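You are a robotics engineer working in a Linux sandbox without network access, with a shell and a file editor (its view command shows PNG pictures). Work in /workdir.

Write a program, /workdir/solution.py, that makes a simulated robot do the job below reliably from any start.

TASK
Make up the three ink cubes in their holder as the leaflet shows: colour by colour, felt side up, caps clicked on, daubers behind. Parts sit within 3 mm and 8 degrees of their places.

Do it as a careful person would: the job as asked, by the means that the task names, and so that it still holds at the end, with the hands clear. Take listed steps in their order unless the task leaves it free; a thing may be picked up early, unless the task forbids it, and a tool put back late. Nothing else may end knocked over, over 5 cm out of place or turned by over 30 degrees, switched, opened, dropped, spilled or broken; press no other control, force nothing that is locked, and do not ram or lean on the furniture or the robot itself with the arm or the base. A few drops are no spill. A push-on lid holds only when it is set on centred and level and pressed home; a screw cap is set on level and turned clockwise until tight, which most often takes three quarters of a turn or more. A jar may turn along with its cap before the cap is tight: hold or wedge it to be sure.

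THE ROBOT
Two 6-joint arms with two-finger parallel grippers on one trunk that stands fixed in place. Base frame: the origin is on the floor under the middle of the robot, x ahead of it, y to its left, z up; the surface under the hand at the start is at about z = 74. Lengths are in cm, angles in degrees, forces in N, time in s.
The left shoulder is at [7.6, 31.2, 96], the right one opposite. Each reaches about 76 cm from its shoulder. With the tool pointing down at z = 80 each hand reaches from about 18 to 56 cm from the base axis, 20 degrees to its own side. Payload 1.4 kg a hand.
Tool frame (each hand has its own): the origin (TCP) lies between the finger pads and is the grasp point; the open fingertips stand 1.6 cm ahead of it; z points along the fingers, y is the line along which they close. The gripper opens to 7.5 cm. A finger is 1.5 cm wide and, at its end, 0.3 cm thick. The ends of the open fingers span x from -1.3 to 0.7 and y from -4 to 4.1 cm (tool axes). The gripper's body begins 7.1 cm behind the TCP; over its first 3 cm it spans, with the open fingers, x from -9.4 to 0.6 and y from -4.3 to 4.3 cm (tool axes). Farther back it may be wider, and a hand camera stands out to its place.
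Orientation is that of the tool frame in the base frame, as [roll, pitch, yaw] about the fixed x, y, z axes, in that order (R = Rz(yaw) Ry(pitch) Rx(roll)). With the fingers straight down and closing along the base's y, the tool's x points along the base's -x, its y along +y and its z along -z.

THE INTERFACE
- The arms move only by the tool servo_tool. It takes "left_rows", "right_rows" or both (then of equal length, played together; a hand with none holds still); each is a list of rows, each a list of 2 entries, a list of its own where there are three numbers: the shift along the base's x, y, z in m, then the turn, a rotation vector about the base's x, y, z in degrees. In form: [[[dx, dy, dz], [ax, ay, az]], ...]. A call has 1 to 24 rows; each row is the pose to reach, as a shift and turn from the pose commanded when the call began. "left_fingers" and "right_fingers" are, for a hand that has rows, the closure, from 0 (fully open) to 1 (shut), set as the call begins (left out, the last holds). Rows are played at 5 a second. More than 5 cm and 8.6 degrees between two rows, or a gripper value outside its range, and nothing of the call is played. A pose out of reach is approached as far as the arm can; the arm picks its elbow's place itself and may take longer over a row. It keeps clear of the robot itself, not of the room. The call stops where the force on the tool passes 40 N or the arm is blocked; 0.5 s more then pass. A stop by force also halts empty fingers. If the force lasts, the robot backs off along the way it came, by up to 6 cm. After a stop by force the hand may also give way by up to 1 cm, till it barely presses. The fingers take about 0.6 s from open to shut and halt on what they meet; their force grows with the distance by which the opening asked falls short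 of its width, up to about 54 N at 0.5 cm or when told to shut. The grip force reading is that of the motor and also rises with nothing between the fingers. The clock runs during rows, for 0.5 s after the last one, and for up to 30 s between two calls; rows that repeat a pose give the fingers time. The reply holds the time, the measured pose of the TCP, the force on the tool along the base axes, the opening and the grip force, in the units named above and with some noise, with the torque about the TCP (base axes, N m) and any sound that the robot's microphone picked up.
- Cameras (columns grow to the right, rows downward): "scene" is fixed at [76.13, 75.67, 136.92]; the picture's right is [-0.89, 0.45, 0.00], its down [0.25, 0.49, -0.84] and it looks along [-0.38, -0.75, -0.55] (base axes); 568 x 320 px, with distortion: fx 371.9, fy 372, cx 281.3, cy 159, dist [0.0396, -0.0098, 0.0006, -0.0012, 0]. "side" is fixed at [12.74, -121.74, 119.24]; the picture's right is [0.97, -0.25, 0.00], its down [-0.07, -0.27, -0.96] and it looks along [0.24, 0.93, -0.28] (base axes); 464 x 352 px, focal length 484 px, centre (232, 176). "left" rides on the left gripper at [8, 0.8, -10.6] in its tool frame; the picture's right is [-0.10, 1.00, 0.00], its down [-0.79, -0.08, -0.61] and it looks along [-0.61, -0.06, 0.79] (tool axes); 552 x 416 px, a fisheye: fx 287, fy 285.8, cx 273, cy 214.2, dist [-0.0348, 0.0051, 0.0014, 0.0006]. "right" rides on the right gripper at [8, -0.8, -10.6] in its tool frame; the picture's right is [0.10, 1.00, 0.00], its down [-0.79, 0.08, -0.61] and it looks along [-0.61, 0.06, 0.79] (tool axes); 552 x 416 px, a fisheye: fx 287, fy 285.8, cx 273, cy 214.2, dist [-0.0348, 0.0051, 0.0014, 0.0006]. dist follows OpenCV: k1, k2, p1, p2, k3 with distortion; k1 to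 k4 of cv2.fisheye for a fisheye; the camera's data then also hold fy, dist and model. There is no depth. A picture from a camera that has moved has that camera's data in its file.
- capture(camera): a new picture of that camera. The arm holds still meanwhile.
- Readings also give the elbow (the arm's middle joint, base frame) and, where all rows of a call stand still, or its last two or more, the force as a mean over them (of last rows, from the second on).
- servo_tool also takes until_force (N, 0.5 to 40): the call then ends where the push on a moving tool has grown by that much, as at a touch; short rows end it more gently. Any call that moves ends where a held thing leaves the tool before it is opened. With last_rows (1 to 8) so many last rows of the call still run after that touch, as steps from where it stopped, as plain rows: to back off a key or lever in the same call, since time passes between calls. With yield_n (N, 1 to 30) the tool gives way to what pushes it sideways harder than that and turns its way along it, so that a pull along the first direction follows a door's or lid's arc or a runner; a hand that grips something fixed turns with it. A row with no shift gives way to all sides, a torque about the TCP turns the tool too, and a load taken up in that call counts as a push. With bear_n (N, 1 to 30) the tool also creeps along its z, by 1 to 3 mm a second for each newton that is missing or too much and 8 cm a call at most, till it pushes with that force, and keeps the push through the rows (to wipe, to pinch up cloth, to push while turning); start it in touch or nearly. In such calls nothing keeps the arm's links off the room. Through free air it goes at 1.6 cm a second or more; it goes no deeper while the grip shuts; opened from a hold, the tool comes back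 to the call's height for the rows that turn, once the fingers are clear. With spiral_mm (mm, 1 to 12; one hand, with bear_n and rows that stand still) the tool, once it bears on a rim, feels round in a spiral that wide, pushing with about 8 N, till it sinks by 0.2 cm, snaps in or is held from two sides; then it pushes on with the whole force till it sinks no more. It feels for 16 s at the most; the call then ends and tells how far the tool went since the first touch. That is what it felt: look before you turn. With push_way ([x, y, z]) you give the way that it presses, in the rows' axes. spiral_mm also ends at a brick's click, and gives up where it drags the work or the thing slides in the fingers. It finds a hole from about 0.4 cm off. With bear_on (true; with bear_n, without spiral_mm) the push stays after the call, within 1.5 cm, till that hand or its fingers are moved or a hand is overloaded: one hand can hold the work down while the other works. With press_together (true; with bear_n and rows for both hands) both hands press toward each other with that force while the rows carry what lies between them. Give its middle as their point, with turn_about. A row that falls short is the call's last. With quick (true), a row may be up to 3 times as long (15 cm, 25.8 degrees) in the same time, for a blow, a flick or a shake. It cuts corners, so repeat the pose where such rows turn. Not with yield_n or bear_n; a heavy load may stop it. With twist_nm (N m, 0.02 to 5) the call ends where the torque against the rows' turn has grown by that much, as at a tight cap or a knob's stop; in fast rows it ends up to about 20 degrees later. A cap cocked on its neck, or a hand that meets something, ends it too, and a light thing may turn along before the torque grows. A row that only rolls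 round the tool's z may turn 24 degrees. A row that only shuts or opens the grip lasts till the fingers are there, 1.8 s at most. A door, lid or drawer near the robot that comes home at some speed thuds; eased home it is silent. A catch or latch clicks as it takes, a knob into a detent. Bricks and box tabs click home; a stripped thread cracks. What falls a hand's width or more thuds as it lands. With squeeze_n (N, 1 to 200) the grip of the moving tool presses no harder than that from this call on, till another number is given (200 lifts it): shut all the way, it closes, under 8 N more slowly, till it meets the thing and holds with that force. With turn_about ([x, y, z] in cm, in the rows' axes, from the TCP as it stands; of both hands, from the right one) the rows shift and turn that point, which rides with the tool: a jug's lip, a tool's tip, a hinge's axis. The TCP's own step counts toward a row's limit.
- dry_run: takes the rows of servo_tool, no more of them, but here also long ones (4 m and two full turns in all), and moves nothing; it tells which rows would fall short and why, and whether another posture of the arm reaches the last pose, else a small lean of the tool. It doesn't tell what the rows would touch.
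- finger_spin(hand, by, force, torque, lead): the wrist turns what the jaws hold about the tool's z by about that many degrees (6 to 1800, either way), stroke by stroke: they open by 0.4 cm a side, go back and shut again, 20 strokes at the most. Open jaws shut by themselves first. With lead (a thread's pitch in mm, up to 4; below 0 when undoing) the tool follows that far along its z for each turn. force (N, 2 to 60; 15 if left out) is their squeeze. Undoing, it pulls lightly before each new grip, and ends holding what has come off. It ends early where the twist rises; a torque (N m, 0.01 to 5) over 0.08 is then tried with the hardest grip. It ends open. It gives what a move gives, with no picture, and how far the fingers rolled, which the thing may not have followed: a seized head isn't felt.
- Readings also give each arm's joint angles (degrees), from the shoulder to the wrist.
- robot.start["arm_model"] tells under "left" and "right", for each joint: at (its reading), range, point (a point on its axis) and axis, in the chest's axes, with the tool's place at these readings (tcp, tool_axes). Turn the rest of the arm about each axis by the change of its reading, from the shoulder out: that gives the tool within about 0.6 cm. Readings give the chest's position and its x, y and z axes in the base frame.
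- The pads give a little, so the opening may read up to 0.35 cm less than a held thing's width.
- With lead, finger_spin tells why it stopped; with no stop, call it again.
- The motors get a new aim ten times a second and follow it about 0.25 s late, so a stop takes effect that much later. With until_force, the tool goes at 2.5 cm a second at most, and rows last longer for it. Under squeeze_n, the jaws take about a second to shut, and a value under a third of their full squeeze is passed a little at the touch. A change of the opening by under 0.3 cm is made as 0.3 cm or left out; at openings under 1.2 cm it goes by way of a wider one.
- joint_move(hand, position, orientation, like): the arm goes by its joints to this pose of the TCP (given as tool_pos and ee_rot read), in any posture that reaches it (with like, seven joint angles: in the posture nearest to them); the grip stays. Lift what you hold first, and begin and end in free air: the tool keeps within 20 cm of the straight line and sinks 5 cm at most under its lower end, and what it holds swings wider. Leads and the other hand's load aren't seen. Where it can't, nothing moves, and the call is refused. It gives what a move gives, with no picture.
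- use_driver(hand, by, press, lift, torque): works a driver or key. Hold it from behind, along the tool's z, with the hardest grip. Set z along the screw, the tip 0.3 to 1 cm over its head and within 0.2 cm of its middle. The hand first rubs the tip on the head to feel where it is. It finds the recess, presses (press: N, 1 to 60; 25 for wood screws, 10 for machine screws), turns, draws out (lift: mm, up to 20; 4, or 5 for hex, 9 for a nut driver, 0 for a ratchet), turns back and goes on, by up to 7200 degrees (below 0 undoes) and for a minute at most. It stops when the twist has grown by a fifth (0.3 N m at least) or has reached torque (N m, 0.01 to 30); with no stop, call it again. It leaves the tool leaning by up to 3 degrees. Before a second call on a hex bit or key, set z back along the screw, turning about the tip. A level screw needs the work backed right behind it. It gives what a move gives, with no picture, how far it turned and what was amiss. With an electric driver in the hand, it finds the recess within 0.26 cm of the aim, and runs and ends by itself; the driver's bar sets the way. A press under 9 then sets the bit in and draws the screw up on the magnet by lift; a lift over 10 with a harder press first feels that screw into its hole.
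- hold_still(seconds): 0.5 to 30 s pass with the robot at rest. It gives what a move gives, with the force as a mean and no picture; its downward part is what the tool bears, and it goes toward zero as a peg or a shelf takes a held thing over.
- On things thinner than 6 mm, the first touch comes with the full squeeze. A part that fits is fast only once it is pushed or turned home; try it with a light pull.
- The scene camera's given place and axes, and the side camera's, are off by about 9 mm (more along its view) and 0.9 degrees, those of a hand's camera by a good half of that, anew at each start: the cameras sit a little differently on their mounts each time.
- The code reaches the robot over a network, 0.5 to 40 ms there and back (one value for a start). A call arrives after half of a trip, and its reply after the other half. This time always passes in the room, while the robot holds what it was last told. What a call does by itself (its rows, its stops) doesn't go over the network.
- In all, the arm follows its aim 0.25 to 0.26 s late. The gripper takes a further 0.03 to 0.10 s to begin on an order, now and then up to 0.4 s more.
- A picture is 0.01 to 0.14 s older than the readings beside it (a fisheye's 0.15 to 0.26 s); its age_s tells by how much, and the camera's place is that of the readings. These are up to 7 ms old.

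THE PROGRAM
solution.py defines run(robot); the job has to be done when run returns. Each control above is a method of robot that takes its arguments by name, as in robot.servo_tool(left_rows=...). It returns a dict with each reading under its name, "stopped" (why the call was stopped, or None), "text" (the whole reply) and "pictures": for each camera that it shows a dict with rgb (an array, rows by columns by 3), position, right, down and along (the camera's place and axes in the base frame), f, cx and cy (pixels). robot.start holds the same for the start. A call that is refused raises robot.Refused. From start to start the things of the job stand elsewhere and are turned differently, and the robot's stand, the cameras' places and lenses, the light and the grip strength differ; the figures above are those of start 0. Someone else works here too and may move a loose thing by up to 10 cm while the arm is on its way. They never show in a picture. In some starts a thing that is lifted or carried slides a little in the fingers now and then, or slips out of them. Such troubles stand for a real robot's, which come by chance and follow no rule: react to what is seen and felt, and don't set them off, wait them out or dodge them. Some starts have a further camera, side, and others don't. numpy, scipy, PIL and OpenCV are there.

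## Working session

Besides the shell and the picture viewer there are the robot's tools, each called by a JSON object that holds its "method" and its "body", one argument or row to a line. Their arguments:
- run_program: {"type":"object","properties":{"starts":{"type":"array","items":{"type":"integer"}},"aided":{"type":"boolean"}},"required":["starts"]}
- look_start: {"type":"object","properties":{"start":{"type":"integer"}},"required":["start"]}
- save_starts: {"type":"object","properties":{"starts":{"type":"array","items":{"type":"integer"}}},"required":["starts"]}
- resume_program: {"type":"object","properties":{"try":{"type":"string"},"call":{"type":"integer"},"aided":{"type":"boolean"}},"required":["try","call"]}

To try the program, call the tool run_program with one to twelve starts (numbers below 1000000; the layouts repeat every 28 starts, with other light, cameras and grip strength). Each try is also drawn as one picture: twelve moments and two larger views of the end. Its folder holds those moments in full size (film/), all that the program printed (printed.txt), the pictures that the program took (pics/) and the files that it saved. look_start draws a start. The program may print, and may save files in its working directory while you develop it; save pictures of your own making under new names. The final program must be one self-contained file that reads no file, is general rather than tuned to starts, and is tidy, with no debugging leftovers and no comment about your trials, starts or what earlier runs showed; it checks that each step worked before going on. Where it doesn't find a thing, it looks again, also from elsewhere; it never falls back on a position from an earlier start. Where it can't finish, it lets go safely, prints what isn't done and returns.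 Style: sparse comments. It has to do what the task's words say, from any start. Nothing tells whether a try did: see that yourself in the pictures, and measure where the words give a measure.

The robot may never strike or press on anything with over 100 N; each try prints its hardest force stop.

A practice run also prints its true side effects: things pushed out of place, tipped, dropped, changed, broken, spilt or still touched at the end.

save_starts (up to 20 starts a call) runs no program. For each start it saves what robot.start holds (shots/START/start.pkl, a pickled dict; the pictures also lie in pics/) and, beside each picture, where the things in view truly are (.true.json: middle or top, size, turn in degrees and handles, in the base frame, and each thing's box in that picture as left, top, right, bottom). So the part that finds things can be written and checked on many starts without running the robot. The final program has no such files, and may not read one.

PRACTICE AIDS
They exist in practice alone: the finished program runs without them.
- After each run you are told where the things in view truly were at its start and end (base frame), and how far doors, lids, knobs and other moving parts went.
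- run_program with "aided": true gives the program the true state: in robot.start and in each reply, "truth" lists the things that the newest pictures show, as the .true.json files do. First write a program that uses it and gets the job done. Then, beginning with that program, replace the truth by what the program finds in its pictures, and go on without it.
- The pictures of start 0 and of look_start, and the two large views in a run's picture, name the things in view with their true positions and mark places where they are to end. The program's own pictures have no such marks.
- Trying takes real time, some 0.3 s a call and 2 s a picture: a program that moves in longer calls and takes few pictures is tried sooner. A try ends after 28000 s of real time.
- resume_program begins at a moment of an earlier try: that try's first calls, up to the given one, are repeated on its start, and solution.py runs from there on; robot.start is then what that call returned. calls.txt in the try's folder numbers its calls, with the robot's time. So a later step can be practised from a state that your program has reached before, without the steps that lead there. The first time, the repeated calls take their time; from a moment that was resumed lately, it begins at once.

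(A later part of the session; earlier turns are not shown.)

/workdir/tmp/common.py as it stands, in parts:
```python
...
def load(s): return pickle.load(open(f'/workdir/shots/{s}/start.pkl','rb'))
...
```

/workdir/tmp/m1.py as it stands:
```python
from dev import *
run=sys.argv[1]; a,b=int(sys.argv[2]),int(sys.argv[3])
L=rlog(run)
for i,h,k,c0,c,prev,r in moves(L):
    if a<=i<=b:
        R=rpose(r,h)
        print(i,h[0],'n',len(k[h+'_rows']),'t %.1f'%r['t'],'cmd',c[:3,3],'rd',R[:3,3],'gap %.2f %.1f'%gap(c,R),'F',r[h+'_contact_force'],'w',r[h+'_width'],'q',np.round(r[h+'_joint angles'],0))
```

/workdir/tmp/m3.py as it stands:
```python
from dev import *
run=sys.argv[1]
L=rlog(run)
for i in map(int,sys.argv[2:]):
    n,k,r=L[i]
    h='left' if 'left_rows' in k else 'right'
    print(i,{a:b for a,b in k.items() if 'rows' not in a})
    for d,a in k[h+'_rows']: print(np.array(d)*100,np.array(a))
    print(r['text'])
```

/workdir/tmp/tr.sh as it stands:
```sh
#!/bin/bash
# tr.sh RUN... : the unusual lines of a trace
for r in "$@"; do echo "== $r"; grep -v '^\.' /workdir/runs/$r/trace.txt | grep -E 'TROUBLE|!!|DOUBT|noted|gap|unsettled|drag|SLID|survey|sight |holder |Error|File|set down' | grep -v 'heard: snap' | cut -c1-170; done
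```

```bash
cd /workdir; tmp/tr.sh $(cd runs; ls -d 017_*)
```

```text
== 017_start1
   60 survey [53.28 -3.19 76.00  0.00  0.00  1.94] 12 sights 6 14 tips 2
  118    holder 21 22 [-0.00 -0.09 -0.03 -0.43  0.04 -0.06]
  145       gap 0.76 0.81
  163   drag left [77.93 32.88 74.00] (np.float64(2.2933570719123657), 54, np.float64(-90.0))
  182    noted purple felt [75.64 32.61 74.00] was [73.47 32.75 73.82] 0.54
  189    noted purple felt [75.53 32.61 74.00] was [73.38 32.68 73.73] 0.54
  196    noted purple felt [75.38 32.65 74.00] was [73.25 32.66 73.77] 0.53
  203    noted purple felt [75.32 32.60 74.00] was [73.10 32.70 73.76] 0.53
  214    noted purple felt [75.06 32.50 74.00] was [73.07 32.66 73.74] 0.44
  214   TROUBLE the grip has to be planned anew
  215   drag left [75.73 32.58 73.69] (np.float64(2.1210858758069993), 46, np.float64(-90.0))
  221       gap 0.87 0.76
  227    noted purple felt [75.27 32.70 74.00] was [73.02 32.52 73.65] 0.55
  234    noted purple felt [75.13 32.66 74.00] was [72.96 32.74 73.79] 0.55
  241    noted purple felt [75.04 32.62 74.00] was [72.82 32.68 73.80] 0.55
  248    noted purple felt [74.97 32.59 74.00] was [72.75 32.66 73.77] 0.56
  255    noted purple felt [74.91 32.57 74.00] was [72.67 32.62 73.79] 0.55
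  274   set down left [30.00  0.00 74.00]
  336       gap 0.77 0.88
  338       gap 1.49 1.86
  350   set down left [40.00  0.00 74.00]
  354    noted orange dauber [45.06 12.70 74.00] was [45.92 14.30 74.00] 0.58
  436       gap 0.98 1.21
  455    held 58 92 [-0.12  0.00 -0.04  0.02 -0.45 -0.01] | slid 85 93 [ 0.12 -0.00 -0.22 -0.03 -3.94  0.06] SLID w 3.95
  505    sight 48 57 [ 0.16 -0.24 -0.12 -0.15 -0.11  1.36] z 73.88
  527       gap 1.25 1.43
  534    holder 29 30 [-0.07 -0.14  0.14  0.21 -0.17 -0.12]
== 017_start3
   32   !! stopped in row 18 (right hand): the force on the tool passed its limit at 44 N (the readings are from after the stop); the commanded pose is now the measured o
   45   !! stopped in row 9 (right hand): the arm was blocked (hand on something outside); the commanded pose is now the measured one []
  File "solution.py", line 1451, in run
  File "solution.py", line 1427, in run
  File "solution.py", line 1413, in work
    self.scene.survey()
  File "solution.py", line 978, in survey
    raise Trouble('the holder was not found')
<run_path>.Trouble: the holder was not found
== 017_start4
   56 survey [46.56 -0.69 76.00  0.00  0.00 -1.04] 12 sights 9 18 tips 2
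== 017_start5
   19       gap 1.78 2.57
   57 survey [ 45.21 -16.03  76.00   0.00   0.00  -1.29] 12 sights 6 16 tips 2
   85    holder 0 3 [ 0.00 -0.00 -0.00  0.00  0.00  0.00]
   87    holder 21 28 [-0.11  0.37  0.15  0.21  0.10  0.18]
  135    holder 57 59 [-0.05 -0.09  0.16 -0.07 -0.01 -0.12]
  164    sight 0 41 [-0.00  0.00  0.00 -0.00 -0.00 -0.00] z 74.00
  164   TROUBLE it is not where it was
  172   !! stopped in row 16 (right hand): the arm was blocked (hand on something outside); the commanded pose is now the measured one []
  172   TROUBLE stopped in row 16 (right hand): the arm was blocked (hand on something outside); the commanded pose is now the measured one
  174   !! stopped in row 3 (right hand): the force on the tool passed its limit at 40 N (the readings are from after the stop); the commanded pose is now the measured on
  176       gap 1.04 1.20
  177   !! stopped in row 6 (right hand): the force on the tool passed its limit at 40 N (the readings are from after the stop); the commanded pose is now the measured on
  177   TROUBLE stopped in row 6 (right hand): the force on the tool passed its limit at 40 N (the readings are from after the stop); the commanded pose is now the measur
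  179   !! stopped in row 9 (right hand): the force on the tool passed its limit at 40 N (the readings are from after the stop); the commanded pose is now the measured on
  181       gap 2.48 5.81
  181   TROUBLE something is in the way
  182   !! stopped in row 9 (right hand): the arm was blocked (hand on something outside); the commanded pose is now the measured one []
  182   TROUBLE stopped in row 9 (right hand): the arm was blocked (hand on something outside); the commanded pose is now the measured one
  184   !! stopped in row 1 (right hand): the arm was blocked (hand on something outside); the commanded pose is now the measured one []
  186       gap 0.90 0.95
  187   !! stopped in row 8 (right hand): the arm was blocked (hand on something outside); the commanded pose is now the measured one []
  187   TROUBLE stopped in row 8 (right hand): the arm was blocked (hand on something outside); the commanded pose is now the measured one
  189   !! stopped in row 8 (right hand): the force on the tool passed its limit at 40 N (the readings are from after the stop); the commanded pose is now the measured on
  192   !! stopped in row 8 (right hand): the force on the tool passed its limit at 40 N (the readings are from after the stop); the commanded pose is now the measured on
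  192   TROUBLE stopped in row 8 (right hand): the force on the tool passed its limit at 40 N (the readings are from after the stop); the commanded pose is now the measur
  194   !! stopped in row 1 (right hand): the arm was blocked (hand on something outside); the commanded pose is now the measured one []
  196       gap 1.68 1.66
  197   !! stopped in row 6 (right hand): the force on the tool passed its limit at 40 N (the readings are from after the stop); the commanded pose is now the measured on
  197   TROUBLE stopped in row 6 (right hand): the force on the tool passed its limit at 40 N (the readings are from after the stop); the commanded pose is now the measur
  199   !! stopped in row 8 (right hand): the force on the tool passed its limit at 40 N (the readings are from after the stop); the commanded pose is now the measured on
  201       gap 1.60 1.22
  202   !! stopped in row 4 (right hand): the force on the tool passed its limit at 40 N (the readings are from after the stop); the commanded pose is now the measured on
  202   TROUBLE stopped in row 4 (right hand): the force on the tool passed its limit at 40 N (the readings are from after the stop); the commanded pose is now the measur
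  204   !! stopped in row 7 (right hand): the force on the tool passed its limit at 40 N (the readings are from after the stop); the commanded pose is now the measured on
  206       gap 1.26 3.39
  207   !! stopped in row 12 (right hand): the force on the tool passed its limit at 40 N (the readings are from after the stop); the commanded pose is now the measured o
  207   TROUBLE stopped in row 12 (right hand): the force on the tool passed its limit at 40 N (the readings are from after the stop); the commanded pose is now the measu
  209   !! stopped in row 8 (right hand): the arm was blocked (hand on something outside); the commanded pose is now the measured one []
  212   !! stopped in row 7 (right hand): the arm was blocked (hand on something outside); the commanded pose is now the measured one []
  212   TROUBLE stopped in row 7 (right hand): the arm was blocked (hand on something outside); the commanded pose is now the measured one
  214   !! stopped in row 4 (right hand): the force on the tool passed its limit at 40 N (the readings are from after the stop); the commanded pose is now the measured on
== 017_start6
    9       gap 0.81 1.59
   51 survey [ 52.07 -17.63  76.00   0.00   0.00  -3.16] 12 sights 1 11 tips 2
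  179   TROUBLE it does not go in
  180   set down right [30.00  4.00 74.00]
  214   TROUBLE the grip has to be planned anew
  227   set down right [30.00 10.00 74.00]
  233       gap 0.71 1.06
  234       gap 1.02 1.45
  235       gap 1.30 1.92
  236       gap 1.57 2.46
  237       gap 1.82 2.87
  238       gap 2.07 3.51
  238   TROUBLE something is in the way
  239   set down right [30.00  6.00 74.00]
  244       gap 0.80 1.37
  245       gap 1.10 1.75
  246       gap 1.40 2.21
  247       gap 1.69 2.87
  248       gap 1.95 3.44
  249       gap 2.18 3.93
  249   TROUBLE something is in the way
  250   set down right [30.00  6.00 74.00]
  255       gap 0.75 1.16
  256       gap 1.00 1.63
  257       gap 1.27 2.09
  258       gap 1.53 2.56
  259       gap 1.79 2.92
  260       gap 2.06 3.12
  260   TROUBLE something is in the way
  261   set down right [30.00  0.00 74.00]
  266       gap 0.84 1.30
  267       gap 1.16 1.94
  268       gap 1.43 2.52
  269       gap 1.70 3.02
  270       gap 1.98 3.45
  271       gap 2.23 3.91
  271   TROUBLE something is in the way
  272   set down right [30.00  4.00 74.00]
  278       gap 0.95 1.41
  279       gap 1.36 1.97
  280       gap 1.71 2.50
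  281       gap 2.06 3.33
  281   TROUBLE something is in the way
  282   set down right [30.00  0.00 74.00]
  287       gap 0.77 1.09
  288       gap 1.05 1.71
  289       gap 1.32 2.35
  290       gap 1.58 2.84
  291       gap 1.81 3.18
  292       gap 2.06 3.80
  292   TROUBLE something is in the way
  293   set down right [30.00  4.00 74.00]
  298       gap 0.80 1.19
  299       gap 1.09 1.54
  300       gap 1.37 2.24
  301       gap 1.64 2.93
  302       gap 1.86 3.19
  303       gap 2.06 3.39
  303   TROUBLE something is in the way
  304   set down right [30.00  0.00 74.00]
  309       gap 0.75 1.09
  310       gap 1.02 1.70
  311       gap 1.28 2.14
  312       gap 1.53 2.62
  313       gap 1.78 3.01
  314       gap 2.02 3.55
  314   TROUBLE something is in the way
  315   set down right [30.00  4.00 74.00]
  320       gap 0.74 0.98
  321       gap 1.02 1.73
  322       gap 1.28 2.22
  323       gap 1.52 2.64
  324       gap 1.79 2.91
  325       gap 2.04 3.46
  325   TROUBLE something is in the way
  326   set down right [30.00  6.00 74.00]
  331       gap 0.74 1.07
  332       gap 0.97 1.27
  333       gap 1.20 1.65
  334       gap 1.46 2.29
  335       gap 1.71 2.71
  336       gap 1.95 3.18
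  337       gap 2.18 3.64
  337   TROUBLE something is in the way
== 017_start7
   58 survey [ 50.76 -10.49  76.00   0.00   0.00  -0.62] 12 sights 2 12 tips 2
   72    held 24 67 [-0.04 -0.04 -0.10  0.08 -0.01 -0.16] | slid 64 68 [-0.07 -0.03 -0.19 -0.06 -1.40 -0.15] SLID w 3.91
   84   drag left [76.10 17.08 74.00] (np.float64(-10.44574440640533), 54, np.float64(-90.0))
  110    noted purple base [74.58 19.56 74.00] was [73.07 20.03 74.53] 0.63
  123       gap 0.77 0.68
  125       gap 0.75 0.37
  129    noted purple base [73.39 20.44 74.00] was [71.80 20.78 74.34] 0.42
  132    noted purple base [74.25 20.19 74.00] was [72.23 20.36 74.69] 0.31
  133       gap 0.88 1.32
  134       gap 1.50 1.95
  135       gap 0.90 1.25
  137       gap 0.74 1.39
  138       gap 1.53 2.76
  139       gap 3.21 5.05
  139   TROUBLE something is in the way
  140   drag left [72.62 20.10 74.72] (np.float64(-8.453913612220468), 38, np.float64(-90.0))
  152       gap 0.83 0.68
  154       gap 0.76 0.34
  163       gap 0.71 0.55
  169       unsettled 0.86 0.92
  169   TROUBLE something is in the way
  180       gap 0.78 0.78
  181   set down left [28.00 -2.00 74.00]
  219    DOUBT
  259    held 24 35 [ 0.00 -0.01  0.00 -0.02 -0.05  0.02] | slid 30 35 [-0.17  0.03  0.19 -0.10  1.44  0.02] SLID w 2.7
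  290   set down left [28.00 -2.00 74.00]
  342       unsettled 0.38 0.30
  345   set down right [28.00 10.00 74.00]
  359    noted orange dauber [44.42  3.95 74.00] was [45.86  4.52 74.00] 0.36
  397       gap 0.83 0.91
  398   set down left [28.00 -2.00 74.00]
  453    holder 44 45 [-0.01 -0.09  0.04 -0.12  0.16  0.07]
```

```bash
cd /workdir/tmp && python m1.py 017_start3 29 52 | cut -c1-190; grep visit ../runs/017_start3/trace.txt | tr '\n' ';'; python show.py 017_start3 36 40 44 49 52 full
```

```text
29 r n 22 t 56.1 cmd [ 44.88 -33.61 100.33] rd [ 44.96 -33.62 100.28] gap 0.10 0.1 F [0.5, -0.7, 0.1] w 7.5 q [ -3.  35.   0.  53.  87.  92. -10.]
30 r n 22 t 61.1 cmd [47.39 -9.7  95.64] rd [47.35 -9.8  95.33] gap 0.33 0.5 F [0.2, 0.8, -0.2] w 7.5 q [26. 51.  0. 36. 85. 94. 12.]
31 r n 22 t 66.0 cmd [36.71  2.55 83.35] rd [36.72  2.47 83.56] gap 0.23 0.5 F [-0.4, -1.1, 0.4] w 7.5 q [46. 54.  0. 58. 67. 96. 27.]
32 r n 22 t 70.0 cmd [29.38 -0.05 63.53] rd [35.47  3.47 76.83] gap 15.05 13.9 F [0.7, 0.2, 6.2] w 7.48 q [49. 83.  0. 19. 89. 97. 27.]
33 r n 6 t 71.7 cmd [34.15  1.97 80.83] rd [33.77  1.72 79.46] gap 1.44 1.7 F [0.1, 0.6, -0.2] w 7.5 q [49. 69.  0. 43. 81. 97. 28.]
34 r n 5 t 73.2 cmd [34.15  1.97 82.33] rd [33.87  1.85 81.02] gap 1.34 1.4 F [-0.9, 0.2, 0.0] w 7.5 q [49. 68.  0. 41. 84. 97. 28.]
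35 r n 4 t 74.6 cmd [34.15  1.97 81.33] rd [33.92  1.95 80.45] gap 0.91 1.2 F [-0.4, -0.4, 0.7] w 7.5 q [49. 68.  0. 42. 83. 97. 28.]
37 r n 11 t 77.7 cmd [32.32 -0.08 87.3 ] rd [31.98 -0.13 85.9 ] gap 1.44 1.6 F [1.7, 0.6, -0.2] w 7.5 q [49. 55.  0. 54. 84. 97. 28.]
38 r n 20 t 82.2 cmd [39.99  3.78 92.34] rd [39.55  3.88 91.25] gap 1.18 1.4 F [0.3, -0.1, -0.5] w 7.5 q [45. 62.  0. 26. 87. 95. 24.]
39 r n 20 t 86.7 cmd [40.57  2.62 80.63] rd [40.14  2.66 79.57] gap 1.15 1.1 F [0.1, 0.1, 0.5] w 7.5 q [43. 78.  0. 22. 84. 94. 23.]
41 r n 14 t 90.4 cmd [38.57  0.97 87.29] rd [38.22  0.89 85.8 ] gap 1.54 1.8 F [1.1, 1.1, -0.4] w 7.5 q [43. 62.  0. 39. 83. 94. 23.]
42 r n 21 t 95.1 cmd [35.47  5.93 87.6 ] rd [35.05  5.82 86.16] gap 1.51 1.9 F [1.9, 0.8, 0.4] w 7.5 q [50. 56.  0. 48. 74. 95. 30.]
43 r n 21 t 99.8 cmd [26.85  1.87 86.55] rd [26.56  1.83 85.59] gap 1.00 1.4 F [-0.3, -0.1, 0.1] w 7.5 q [56. 29.  0. 96. 48. 97. 36.]
44 r n 21 t 104.5 cmd [27.52  3.6  71.69] rd [27.85  4.47 76.71] gap 5.10 1.6 F [1.8, -1.4, 20.5] w 7.44 q [56. 67.  0. 54. 74. 96. 35.]
45 r n 21 t 106.7 cmd [21.36 -5.31 56.43] rd [27.5   4.22 77.3 ] gap 23.75 18.9 F [-0.1, 0.1, 0.0] w 7.5 q [56. 76.  0. 37. 88. 94. 34.]
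46 r n 6 t 108.4 cmd [26.01  1.85 81.3 ] rd [25.97  1.9  79.78] gap 1.52 0.6 F [1.0, 1.1, -0.1] w 7.5 q [56. 63.  0. 57. 81. 95. 34.]
47 r n 5 t 109.9 cmd [26.01  1.85 82.8 ] rd [26.04  1.96 81.23] gap 1.57 0.8 F [-0.3, -0.1, -1.2] w 7.5 q [56. 62.  0. 56. 84. 95. 34.]
48 r n 4 t 111.3 cmd [26.01  1.85 81.8 ] rd [26.17  2.16 80.83] gap 1.03 1.2 F [0.0, -0.5, 0.1] w 7.5 q [56. 62.  0. 56. 82. 95. 34.]
50 r n 11 t 114.3 cmd [24.41 -0.73 87.46] rd [24.49 -0.5  86.04] gap 1.44 0.9 F [0.7, 1.5, -0.4] w 7.5 q [56. 50.  0. 67. 84. 95. 34.]
51 r n 13 t 117.5 cmd [43.13 -6.95 95.86] rd [43.27 -6.79 94.47] gap 1.41 1.0 F [0.1, -0.8, -0.6] w 7.5 q [32. 38.  0. 60. 70. 93. 12.]
.   3    visit left 363 363;.   6    visit left 390 391;.   9    visit left 366 369;.  12    visit left 375 379;.  14    visit left 384 384;.  17    visit left 373 375;.  19    visit left 367 367;.  21    visit left 130 130;.  23    visit left 396 396;.  25    visit left 322 322;.  27    visit left 65 65;.  36    visit right 34 220;.  40    visit right 52 180;.  49    visit right 8 55;.  52    visit right 85 85;Trouble('the holder was not found')
```

View /workdir/runs/017_start3/film.png

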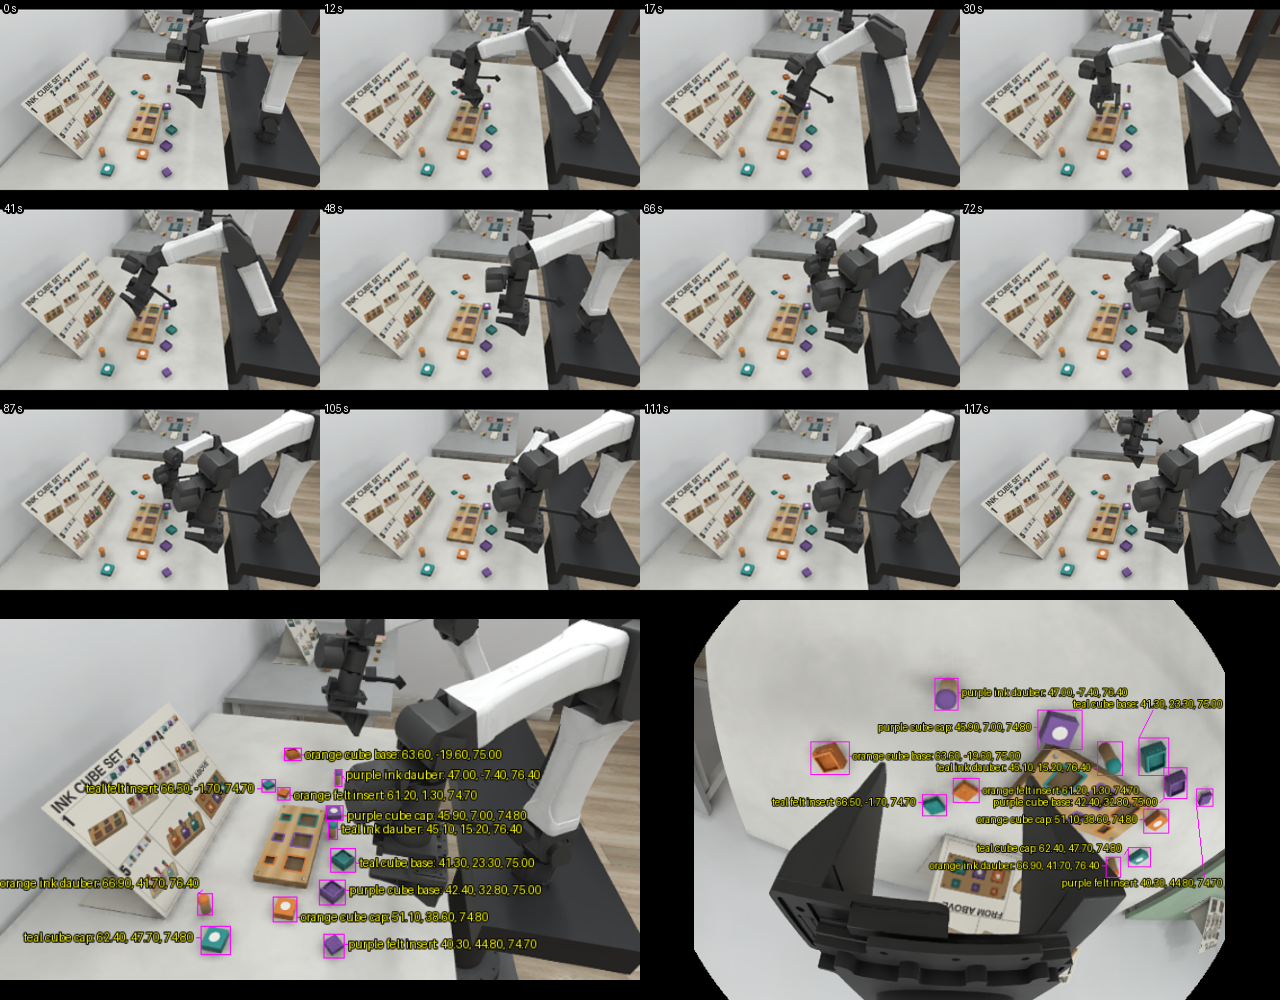

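```bash
cd /workdir/tmp && python m1.py 017_start5 160 177 | cut -c1-170; awk '{n=($1=="."?$2:$1)} n>=158 && n<=172' ../runs/017_start5/trace.txt | grep -v gap | cut -c1-150; awk '{n=($1=="."?$2:$1)} n>=140 && n<=236' ../runs/017_start6/trace.txt | grep -v 'gap\|push' | cut -c1-170; python show.py 017_start5 164 168 full; cp a.png b.png;  python show.py 017_start6 157 161 170 214 226 232 full; python -c "
import cv2,numpy as np
a=cv2.imread('a.png');b=cv2.imread('b.png');b=cv2.copyMakeBorder(b,0,0,0,a.shape[1]-b.shape[1],0);cv2.imwrite('a.png',np.vstack([b,a]))"
```

```text
160 r n 9 t 275.3 cmd [ 46.92 -22.15  83.36] rd [ 46.77 -22.16  83.03] gap 0.36 0.6 F [-0.8, -0.7, 0.1] w 3.62 q [10. 44.  0. 77. 56. 91. 11.]
162 r n 16 t 279.1 cmd [ 60.97 -17.94  83.79] rd [ 60.93 -18.    84.01] gap 0.23 0.3 F [-1.4, 0.2, 0.1] w 7.5 q [ 12.  61.   0.  45.  50.  87. -12.]
163 r n 6 t 280.9 cmd [ 60.89 -17.95  81.91] rd [ 60.97 -17.98  82.26] gap 0.36 0.4 F [0.6, 0.1, -0.1] w 7.5 q [ 12.  62.   0.  47.  47.  87. -12.]
165 r n 6 t 282.7 cmd [ 60.89 -18.    86.24] rd [ 60.92 -18.03  86.49] gap 0.26 0.2 F [-2.7, -1.1, 0.3] w 7.5 q [ 12.  61.   0.  40.  55.  87. -12.]
166 r n 9 t 285.1 cmd [ 55.1  -19.18  88.42] rd [ 55.07 -19.17  88.06] gap 0.36 0.6 F [1.7, 0.0, 0.3] w 7.5 q [13. 55.  0. 46. 65. 91.  1.]
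168 r n 14 t 288.5 cmd [ 57.74 -24.72  87.91] rd [ 57.79 -24.65  88.05] gap 0.16 0.2 F [-1.1, 0.2, -0.8] w 7.5 q [  6.  56.   0.  43.  68.  79. -55.]
170 r n 21 t 293.4 cmd [ 55.29 -13.05  87.92] rd [ 55.35 -13.03  87.9 ] gap 0.07 0.3 F [-0.8, 0.0, -0.9] w 7.5 q [ 19.  57.   0.  43.  68. 103.  56.]
172 r n 16 t 297.5 cmd [ 66.64 -15.5   84.15] rd [ 62.9  -16.02  78.36] gap 6.91 10.0 F [1.3, -0.2, -0.1] w 7.5 q [ 13.  75.   0.  30.  51.  85. -10.]
173 r n 6 t 299.3 cmd [ 62.45 -16.13  82.35] rd [ 60.9  -16.51  80.27] gap 2.62 4.2 F [-13.8, -2.3, -1.5] w 7.5 q [ 13.  73.   0.  30.  58.  85. -10.]
174 r n 5 t 300.4 cmd [ 62.45 -16.13  83.85] rd [ 58.8  -17.01  78.01] gap 6.95 9.5 F [1.7, -0.6, -0.4] w 7.5 q [ 13.  73.   0.  33.  59.  85. -10.]
175 r n 4 t 301.7 cmd [ 58.8  -17.01  77.01] rd [ 58.23 -17.19  75.59] gap 1.54 1.8 F [4.2, 1.4, -0.7] w 7.5 q [ 13.  76.   0.  34.  58.  85. -10.]
176 r n 10 t 304.3 cmd [ 57.75 -17.3   84.46] rd [ 57.73 -17.3   84.75] gap 0.29 0.4 F [-1.5, -0.3, 0.8] w 7.5 q [ 13.  68.   0.  28.  70.  85. -10.]
177 r n 10 t 305.9 cmd [ 66.93 -15.41  84.86] rd [ 58.44 -17.19  79.05] gap 10.44 21.3 F [2.4, 0.9, 0.9] w 7.5 q [ 13.  73.   0.  31.  62.  84. -10.]
. 161    holder 204 204 [-0.03  0.01  0.13  0.04  0.05 -0.00]
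  161    seated 35 42 [ 0.07 -0.05  0.02  0.10  0.06  0.10]
  161 purple felt
  161   pick right [ 59.29 -19.78  76.52] heading 24 pitch 20 open 4.6 cost 2.4
. 164    holder 146 164 [0.27 0.26 0.00 0.06 0.05 0.26]
  164    sight 0 41 [-0.00  0.00  0.00 -0.00 -0.00 -0.00] z 74.00
  164   TROUBLE it is not where it was
  171   pick right [ 65.75 -17.39  76.49] heading 24 pitch 30 open 4.6 cost 4.9
  172   !! stopped in row 16 (right hand): the arm was blocked (hand on something outside); the commanded pose is now the measured one []
  172   TROUBLE stopped in row 16 (right hand): the arm was blocked (hand on something outside); the commanded pose is now the measured one
. 141    holder 198 201 [ 0.21  0.03 -0.03 -0.09  0.27  0.04]
. 141    sight 28 28 [ 0.17 -0.17  0.04 -0.01  0.02  1.97] z 74.04
. 143    holder 159 165 [ 0.20  0.01 -0.06 -0.07  0.28 -0.01]
. 143    sight 29 29 [ 0.03 -0.01 -0.11 -0.02  0.02 -0.91] z 73.93
. 147    held 34 35 [ 0.18  0.03  0.34 -0.00 -0.16  0.13] | slid 33 34 [ 0.09  0.03  0.41 -0.07  0.39 -0.04]  w 2.73
  147   seat right heading -3 margin 61 tip 0.34
. 151    held 35 36 [-0.01  0.00  0.01 -0.03  0.03  0.03] | slid 35 36 [-0.15 -0.01  0.10 -0.15  1.09 -0.09]  w 2.73
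. 151    holder 167 168 [ 0.02  0.03  0.09 -0.07 -0.16  0.07]
. 156    holder 157 160 [-0.03 -0.03 -0.07 -0.11  0.08  0.02]
  156    sunk [-0.02  0.16  0.72  0.86 -0.16 -0.08]
. 159    held 35 37 [-0.00 -0.00  0.00  0.00  0.08 -0.00] | slid 34 36 [-0.14 -0.01  0.10 -0.11  1.22 -0.11]  w 2.73
. 159    holder 165 168 [ 0.04  0.06  0.14  0.08 -0.07  0.00]
. 167    holder 159 161 [-0.04 -0.04 -0.15 -0.07  0.03  0.01]
  167    sunk [-0.01  0.26  0.73  0.87  0.08  0.02]
. 170    held 33 35 [ 0.00 -0.00 -0.00  0.01  0.11 -0.01] | slid 34 36 [-0.10 -0.00  0.06 -0.11  1.02 -0.15]  w 2.73
. 170    holder 190 191 [ 0.04 -0.06  0.14  0.04 -0.04 -0.13]
. 177    holder 159 160 [-0.01 -0.04 -0.13 -0.10  0.05  0.01]
  177    sunk [-0.01  0.16  0.71  1.14  0.04 -0.03]
  179   TROUBLE it does not go in
  180   set down right [30.00  4.00 74.00]
  188   pick right [30.00  4.08 76.49] heading 55 pitch 5 open 4.6 cost 1.6
. 192    sight 41 44 [-0.04  0.05  0.49  0.11  0.07  0.08] z 74.49
. 194    sight 51 51 [ 0.00  0.01  0.09  0.04  0.04 -0.41] z 74.58
. 198    held 35 35 [-0.05  0.02  0.02  0.04 -0.14 -0.15] | slid 35 35 [-0.04  0.02  0.02  0.08 -0.36 -0.15]  w 2.7
  198   seat right heading -3 margin 33 tip 0.72
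. 202    held 33 36 [-0.01 -0.01  0.01  0.01 -0.04 -0.00] | slid 32 36 [-0.01 -0.01  0.02  0.07 -0.20 -0.01]  w 2.7
. 202    holder 202 204 [ 0.04 -0.12 -0.02 -0.15  0.20 -0.04]
. 207    holder 196 197 [-0.02  0.10 -0.05 -0.02 -0.01  0.18]
  207    sunk [-0.14 -0.09  0.14  0.12  0.41 -0.27]
. 211    holder 209 210 [ 0.01  0.08  0.04  0.02 -0.04  0.03]
  211    seated 30 45 [ 0.01 -0.07 -0.02  0.16 -0.11 -0.07]
  211 purple felt
  211   pick right [ 64.33 -18.76  76.49] heading 48 pitch 30 open 4.6 cost 4.5
. 214    holder 140 158 [0.12 0.39 0.01 0.09 0.11 0.20]
. 214    sight 42 42 [ 0.46  0.33 -0.00  0.07  0.17  5.59] z 74.00
  214   TROUBLE the grip has to be planned anew
  215   pick right [ 64.39 -18.27  76.45] heading 54 pitch 35 open 4.6 cost 3.5
. 218    holder 136 153 [ 0.09  0.19  0.01  0.05  0.10 -0.04]
. 218    sight 44 45 [-0.18 -0.11 -0.02  0.04  0.16 -0.22] z 73.97
. 223    holder 130 140 [ 0.05  0.18  0.03  0.02  0.09 -0.04]
. 223    sight 48 48 [-0.03  0.02 -0.00  0.13  0.15  0.04] z 73.97
. 227    held 34 35 [ 0.03  0.02 -0.03  0.06  0.11 -0.08] | slid 34 35 [ 0.03  0.02 -0.03  0.10  0.13 -0.09]  w 2.7
  227   set down right [30.00 10.00 74.00]
```

View /workdir/tmp/a.png

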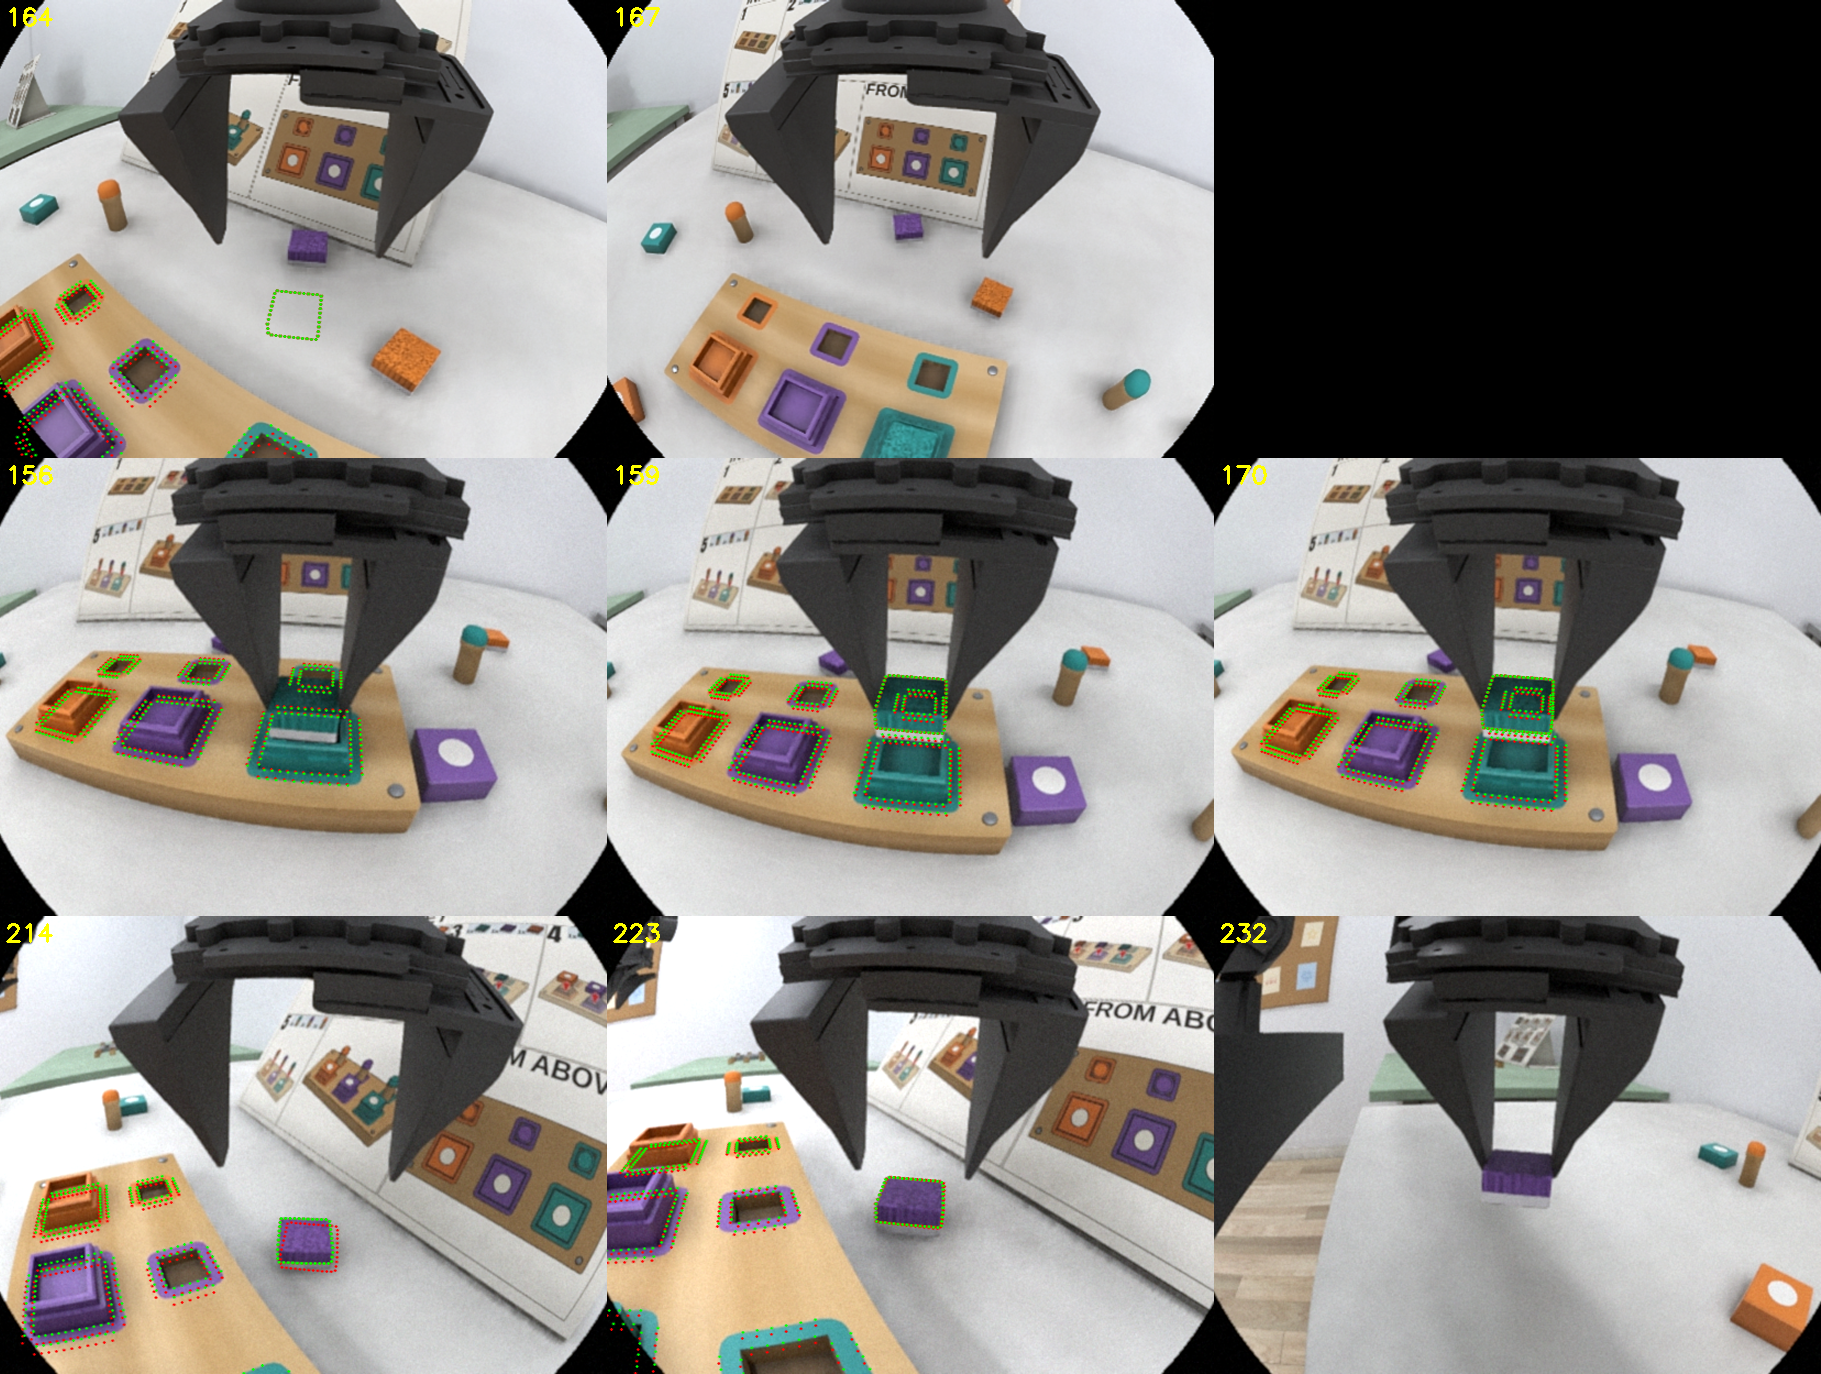

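```bash
cd /workdir/tmp && ls ../runs/017_start5/film; python m3.py 017_start5 172 177 | grep -v '^left\|^chest'; python - <<'E'
from dev import *
import json
for f in glob.glob('/workdir/shots/5/**/*scene*.true.json',recursive=True):
    for t in json.load(open(f)) if isinstance(json.load(open(f)),list) else json.load(open(f))['things']:
        if 'leaf' in t['name'] or 'holder' in t['name']: print(t)
E
```

```text
00_0s.png
01_25s.png
02_48s.png
03_73s.png
04_93s.png
05_122s.png
06_145s.png
07_183s.png
08_218s.png
09_275s.png
10_328s.png
11_385s.png
172 {'right_fingers': 0.0}
[ 0.23  0.01 -0.1 ] [ 0.16 -0.04  1.35]
[ 0.7   0.02 -0.3 ] [ 0.46 -0.16  4.07]
[ 1.47 -0.01 -0.62] [ 0.76 -0.63  8.62]
[ 2.54 -0.12 -1.06] [ 0.93 -1.6  14.93]
[ 3.63 -0.29 -1.48] [ 0.86 -2.84 21.28]
[ 4.76 -0.52 -1.9 ] [ 0.51 -4.33 27.63]
[ 5.92 -0.8  -2.3 ] [-0.13 -6.05 33.99]
[ 7.1  -1.11 -2.69] [-1.07 -8.   40.32]
[ 8.3  -1.47 -3.05] [ -2.35 -10.14  46.62]
[ 9.52 -1.84 -3.37] [ -3.96 -12.43  52.84]
[10.44 -2.14 -3.58] [ -5.39 -14.24  57.41]
[11.05 -2.34 -3.71] [ -6.44 -15.48  60.41]
[11.35 -2.44 -3.77] [ -7.   -16.11  61.9 ]
[11.35 -2.44 -3.77] [ -7.   -16.11  61.9 ]
[11.35 -2.44 -3.77] [ -7.   -16.11  61.9 ]
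[11.35 -2.44 -3.77] [ -7.   -16.11  61.9 ]
t: 297.5
right_tool_pos: [62.9, -16.02, 78.36]
right_ee_rot: [179.9, 24.5, -155.5]
right_contact_force: [1.3, -0.2, -0.1]
right_mean force: [-21.54, -4.49, 2.28]
right_moment: [0.01, 0.04, -0.01]
right_width: 7.5
right_gripper_force: 0.1
right_joint angles: [13.2, 75.1, 0.0, 30.3, 50.6, 85.3, -10.2]
right_elbow: [32.81, -23.69, 102.8]
right joints allow a turn about the tool's z of: [130.0, -110.0]
stops so far: 1
stopped in row 16 (right hand): the arm was blocked (hand on something outside); the commanded pose is now the measured one
177 {'right_fingers': 0.0}
[ 0.51  0.11 -0.23] [ 0.24 -0.95  0.01]
[ 1.55  0.33 -0.25] [ 0.79 -3.13  0.03]
[ 3.19  0.67 -0.12] [ 1.67 -6.68  0.06]
[5.7  1.19 0.09] [  3.03 -12.25   0.12]
[7.61 1.58 0.26] [  4.08 -16.62   0.18]
[8.68 1.79 0.35] [  4.67 -19.13   0.21]
[9.18 1.89 0.4 ] [  4.95 -20.31   0.23]
[9.18 1.89 0.4 ] [  4.95 -20.31   0.23]
[9.18 1.89 0.4 ] [  4.95 -20.31   0.23]
[9.18 1.89 0.4 ] [  4.95 -20.31   0.23]
t: 305.9
right_tool_pos: [58.44, -17.19, 79.05]
right_ee_rot: [176.6, 14.5, -156.5]
right_contact_force: [2.4, 0.9, 0.9]
right_moment: [0.03, 0.01, -0.03]
right_width: 7.5
right_gripper_force: 0.0
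right_joint angles: [12.7, 73.4, 0.0, 30.7, 62.3, 84.0, -10.5]
right_elbow: [32.59, -23.98, 103.61]
right joints allow a turn about the tool's z of: [130.0, -110.0]
stops so far: 3, the hardest at 40 N
stopped in row 6 (right hand): the force on the tool passed its limit at 40 N (the readings are from after the stop); the commanded pose is now the measured one
```

View /workdir/runs/017_start5/film.png

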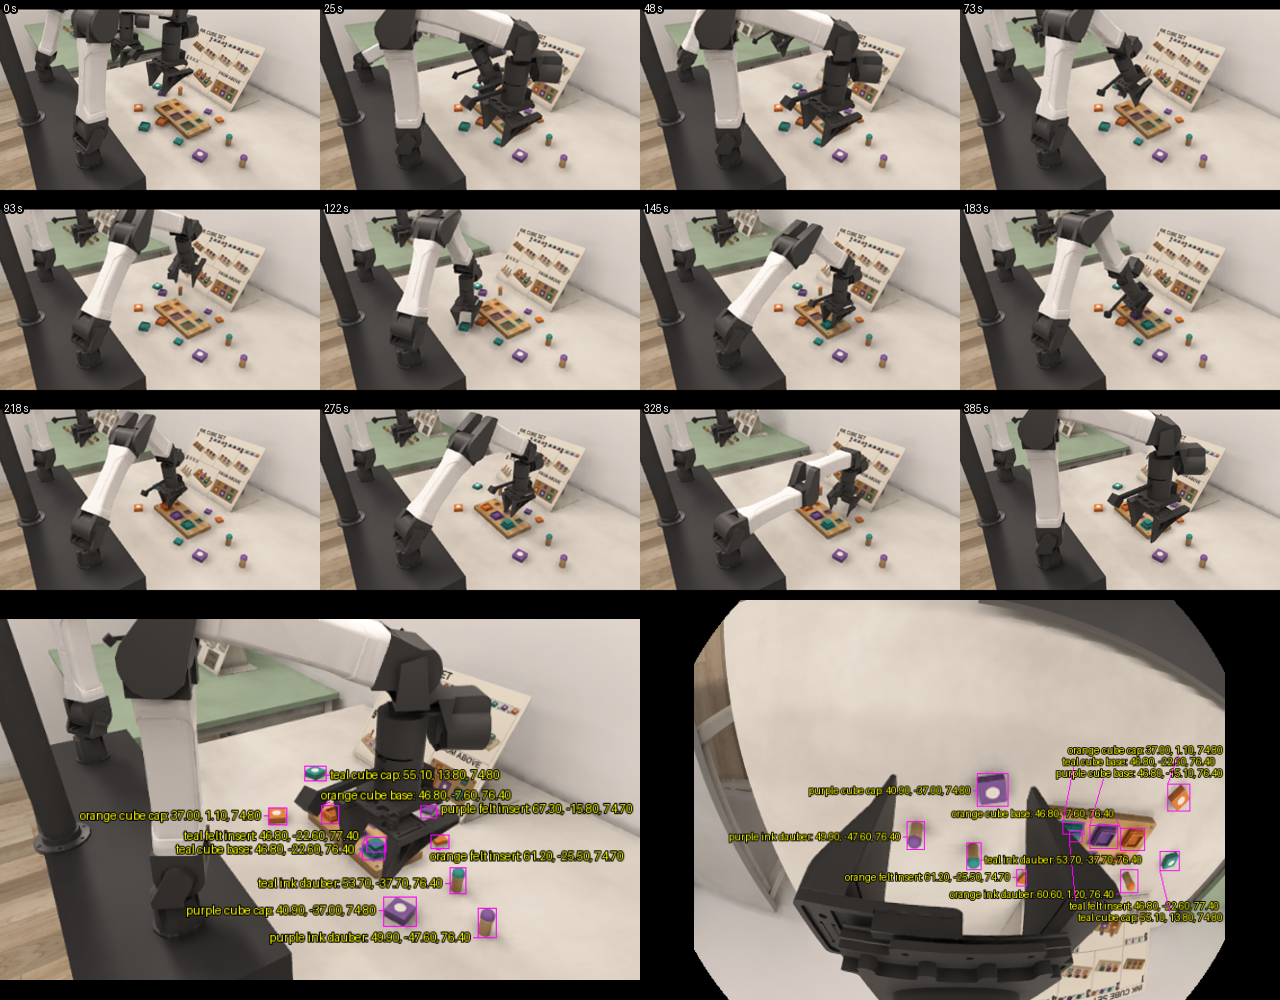

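```bash
cd /workdir/tmp && cat common.py; python - <<'E'
from dev import *
for s in range(28):
    d=load(s); out={}
    for f in glob.glob(f'/workdir/shots/{s}/**/*.true.json',recursive=True):
        j=json.load(open(f)); j=j if isinstance(j,list) else j.get('things',j)
        for t in j:
            if 'leaf' in t['name'] or 'holder' in t['name']: out[t['name']]=t
    for n,t in out.items():
        if 'leaf' in n: print(s,{k:v for k,v in t.items() if k not in('box','name','picture_box')})
E
grep -n "^19[0-9] " ../runs/017_start5/calls.txt | head -12; python -c "
import cv2
a=cv2.imread('../runs/017_start5/film/10_328s.png');print(a.shape);cv2.imwrite('a.png',cv2.resize(a,None,fx=2,fy=2,interpolation=cv2.INTER_CUBIC))"
```

```text
import pickle,json,glob,numpy as np,cv2
from scipy.spatial.transform import Rotation as Rot
np.set_printoptions(precision=2,suppress=True,linewidth=170)
def load(s): return pickle.load(open(f'/workdir/shots/{s}/start.pkl','rb'))
def truth(s):
    th={}
    for f in glob.glob(f'/workdir/shots/{s}/pics/*.true.json'):
        for t in json.load(open(f))['things']: th[t['name']]=t
    return th
class Cam:
    def __init__(s,pic):
        s.p=np.array(pic['position'],float); R=np.array([pic['right'],pic['down'],pic['along']]).T
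        u,_,v=np.linalg.svd(R); s.R=u@v
        s.f=np.array([pic['f'],pic.get('fy',pic['f'])]); s.c=np.array([pic['cx'],pic['cy']]); s.model=pic.get('model'); s.k=np.array(pic.get('dist',[0]*5),float); s.rgb=pic.get('rgb')
    def proj(s,P):
        X=(np.asarray(P,float)-s.p)@s.R
        return s.projc(X)
    def projc(s,X):
        if s.model=='fisheye':
            r=np.hypot(X[...,0],X[...,1])+1e-12; t=np.arctan2(r,X[...,2]); t2=t*t; k=s.k
            d=t*(1+t2*(k[0]+t2*(k[1]+t2*(k[2]+t2*k[3]))))
            return X[...,:2]*(d/r)[...,None]*s.f+s.c
        x,y=X[...,0]/X[...,2],X[...,1]/X[...,2]; r2=x*x+y*y; k=s.k; g=1+r2*(k[0]+r2*(k[1]+r2*k[4]))
        return np.stack([x*g+2*k[2]*x*y+k[3]*(r2+2*x*x),y*g+k[2]*(r2+2*y*y)+2*k[3]*x*y],-1)*s.f+s.c
def rect(cam,z,x0,x1,y0,y1,res=20):
    xs=np.arange(x1,x0,-1/res); ys=np.arange(y1,y0,-1/res)
    X,Y=np.meshgrid(xs,ys,indexing='ij'); uv=cam.proj(np.stack([X,Y,X*0+z],-1)).astype(np.float32)
    return cv2.remap(cam.rgb,uv[...,0],uv[...,1],cv2.INTER_CUBIC)
190:190 329.0 s servo_tool
191:191 331.6 s servo_tool
192:192 333.7 s servo_tool
193:193 335.2 s servo_tool
194:194 335.9 s servo_tool
195:195 337.2 s servo_tool
196:196 339.8 s servo_tool
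197:197 341.4 s servo_tool
198:198 343.2 s servo_tool
199:199 345.2 s servo_tool
(400, 640, 3)
```

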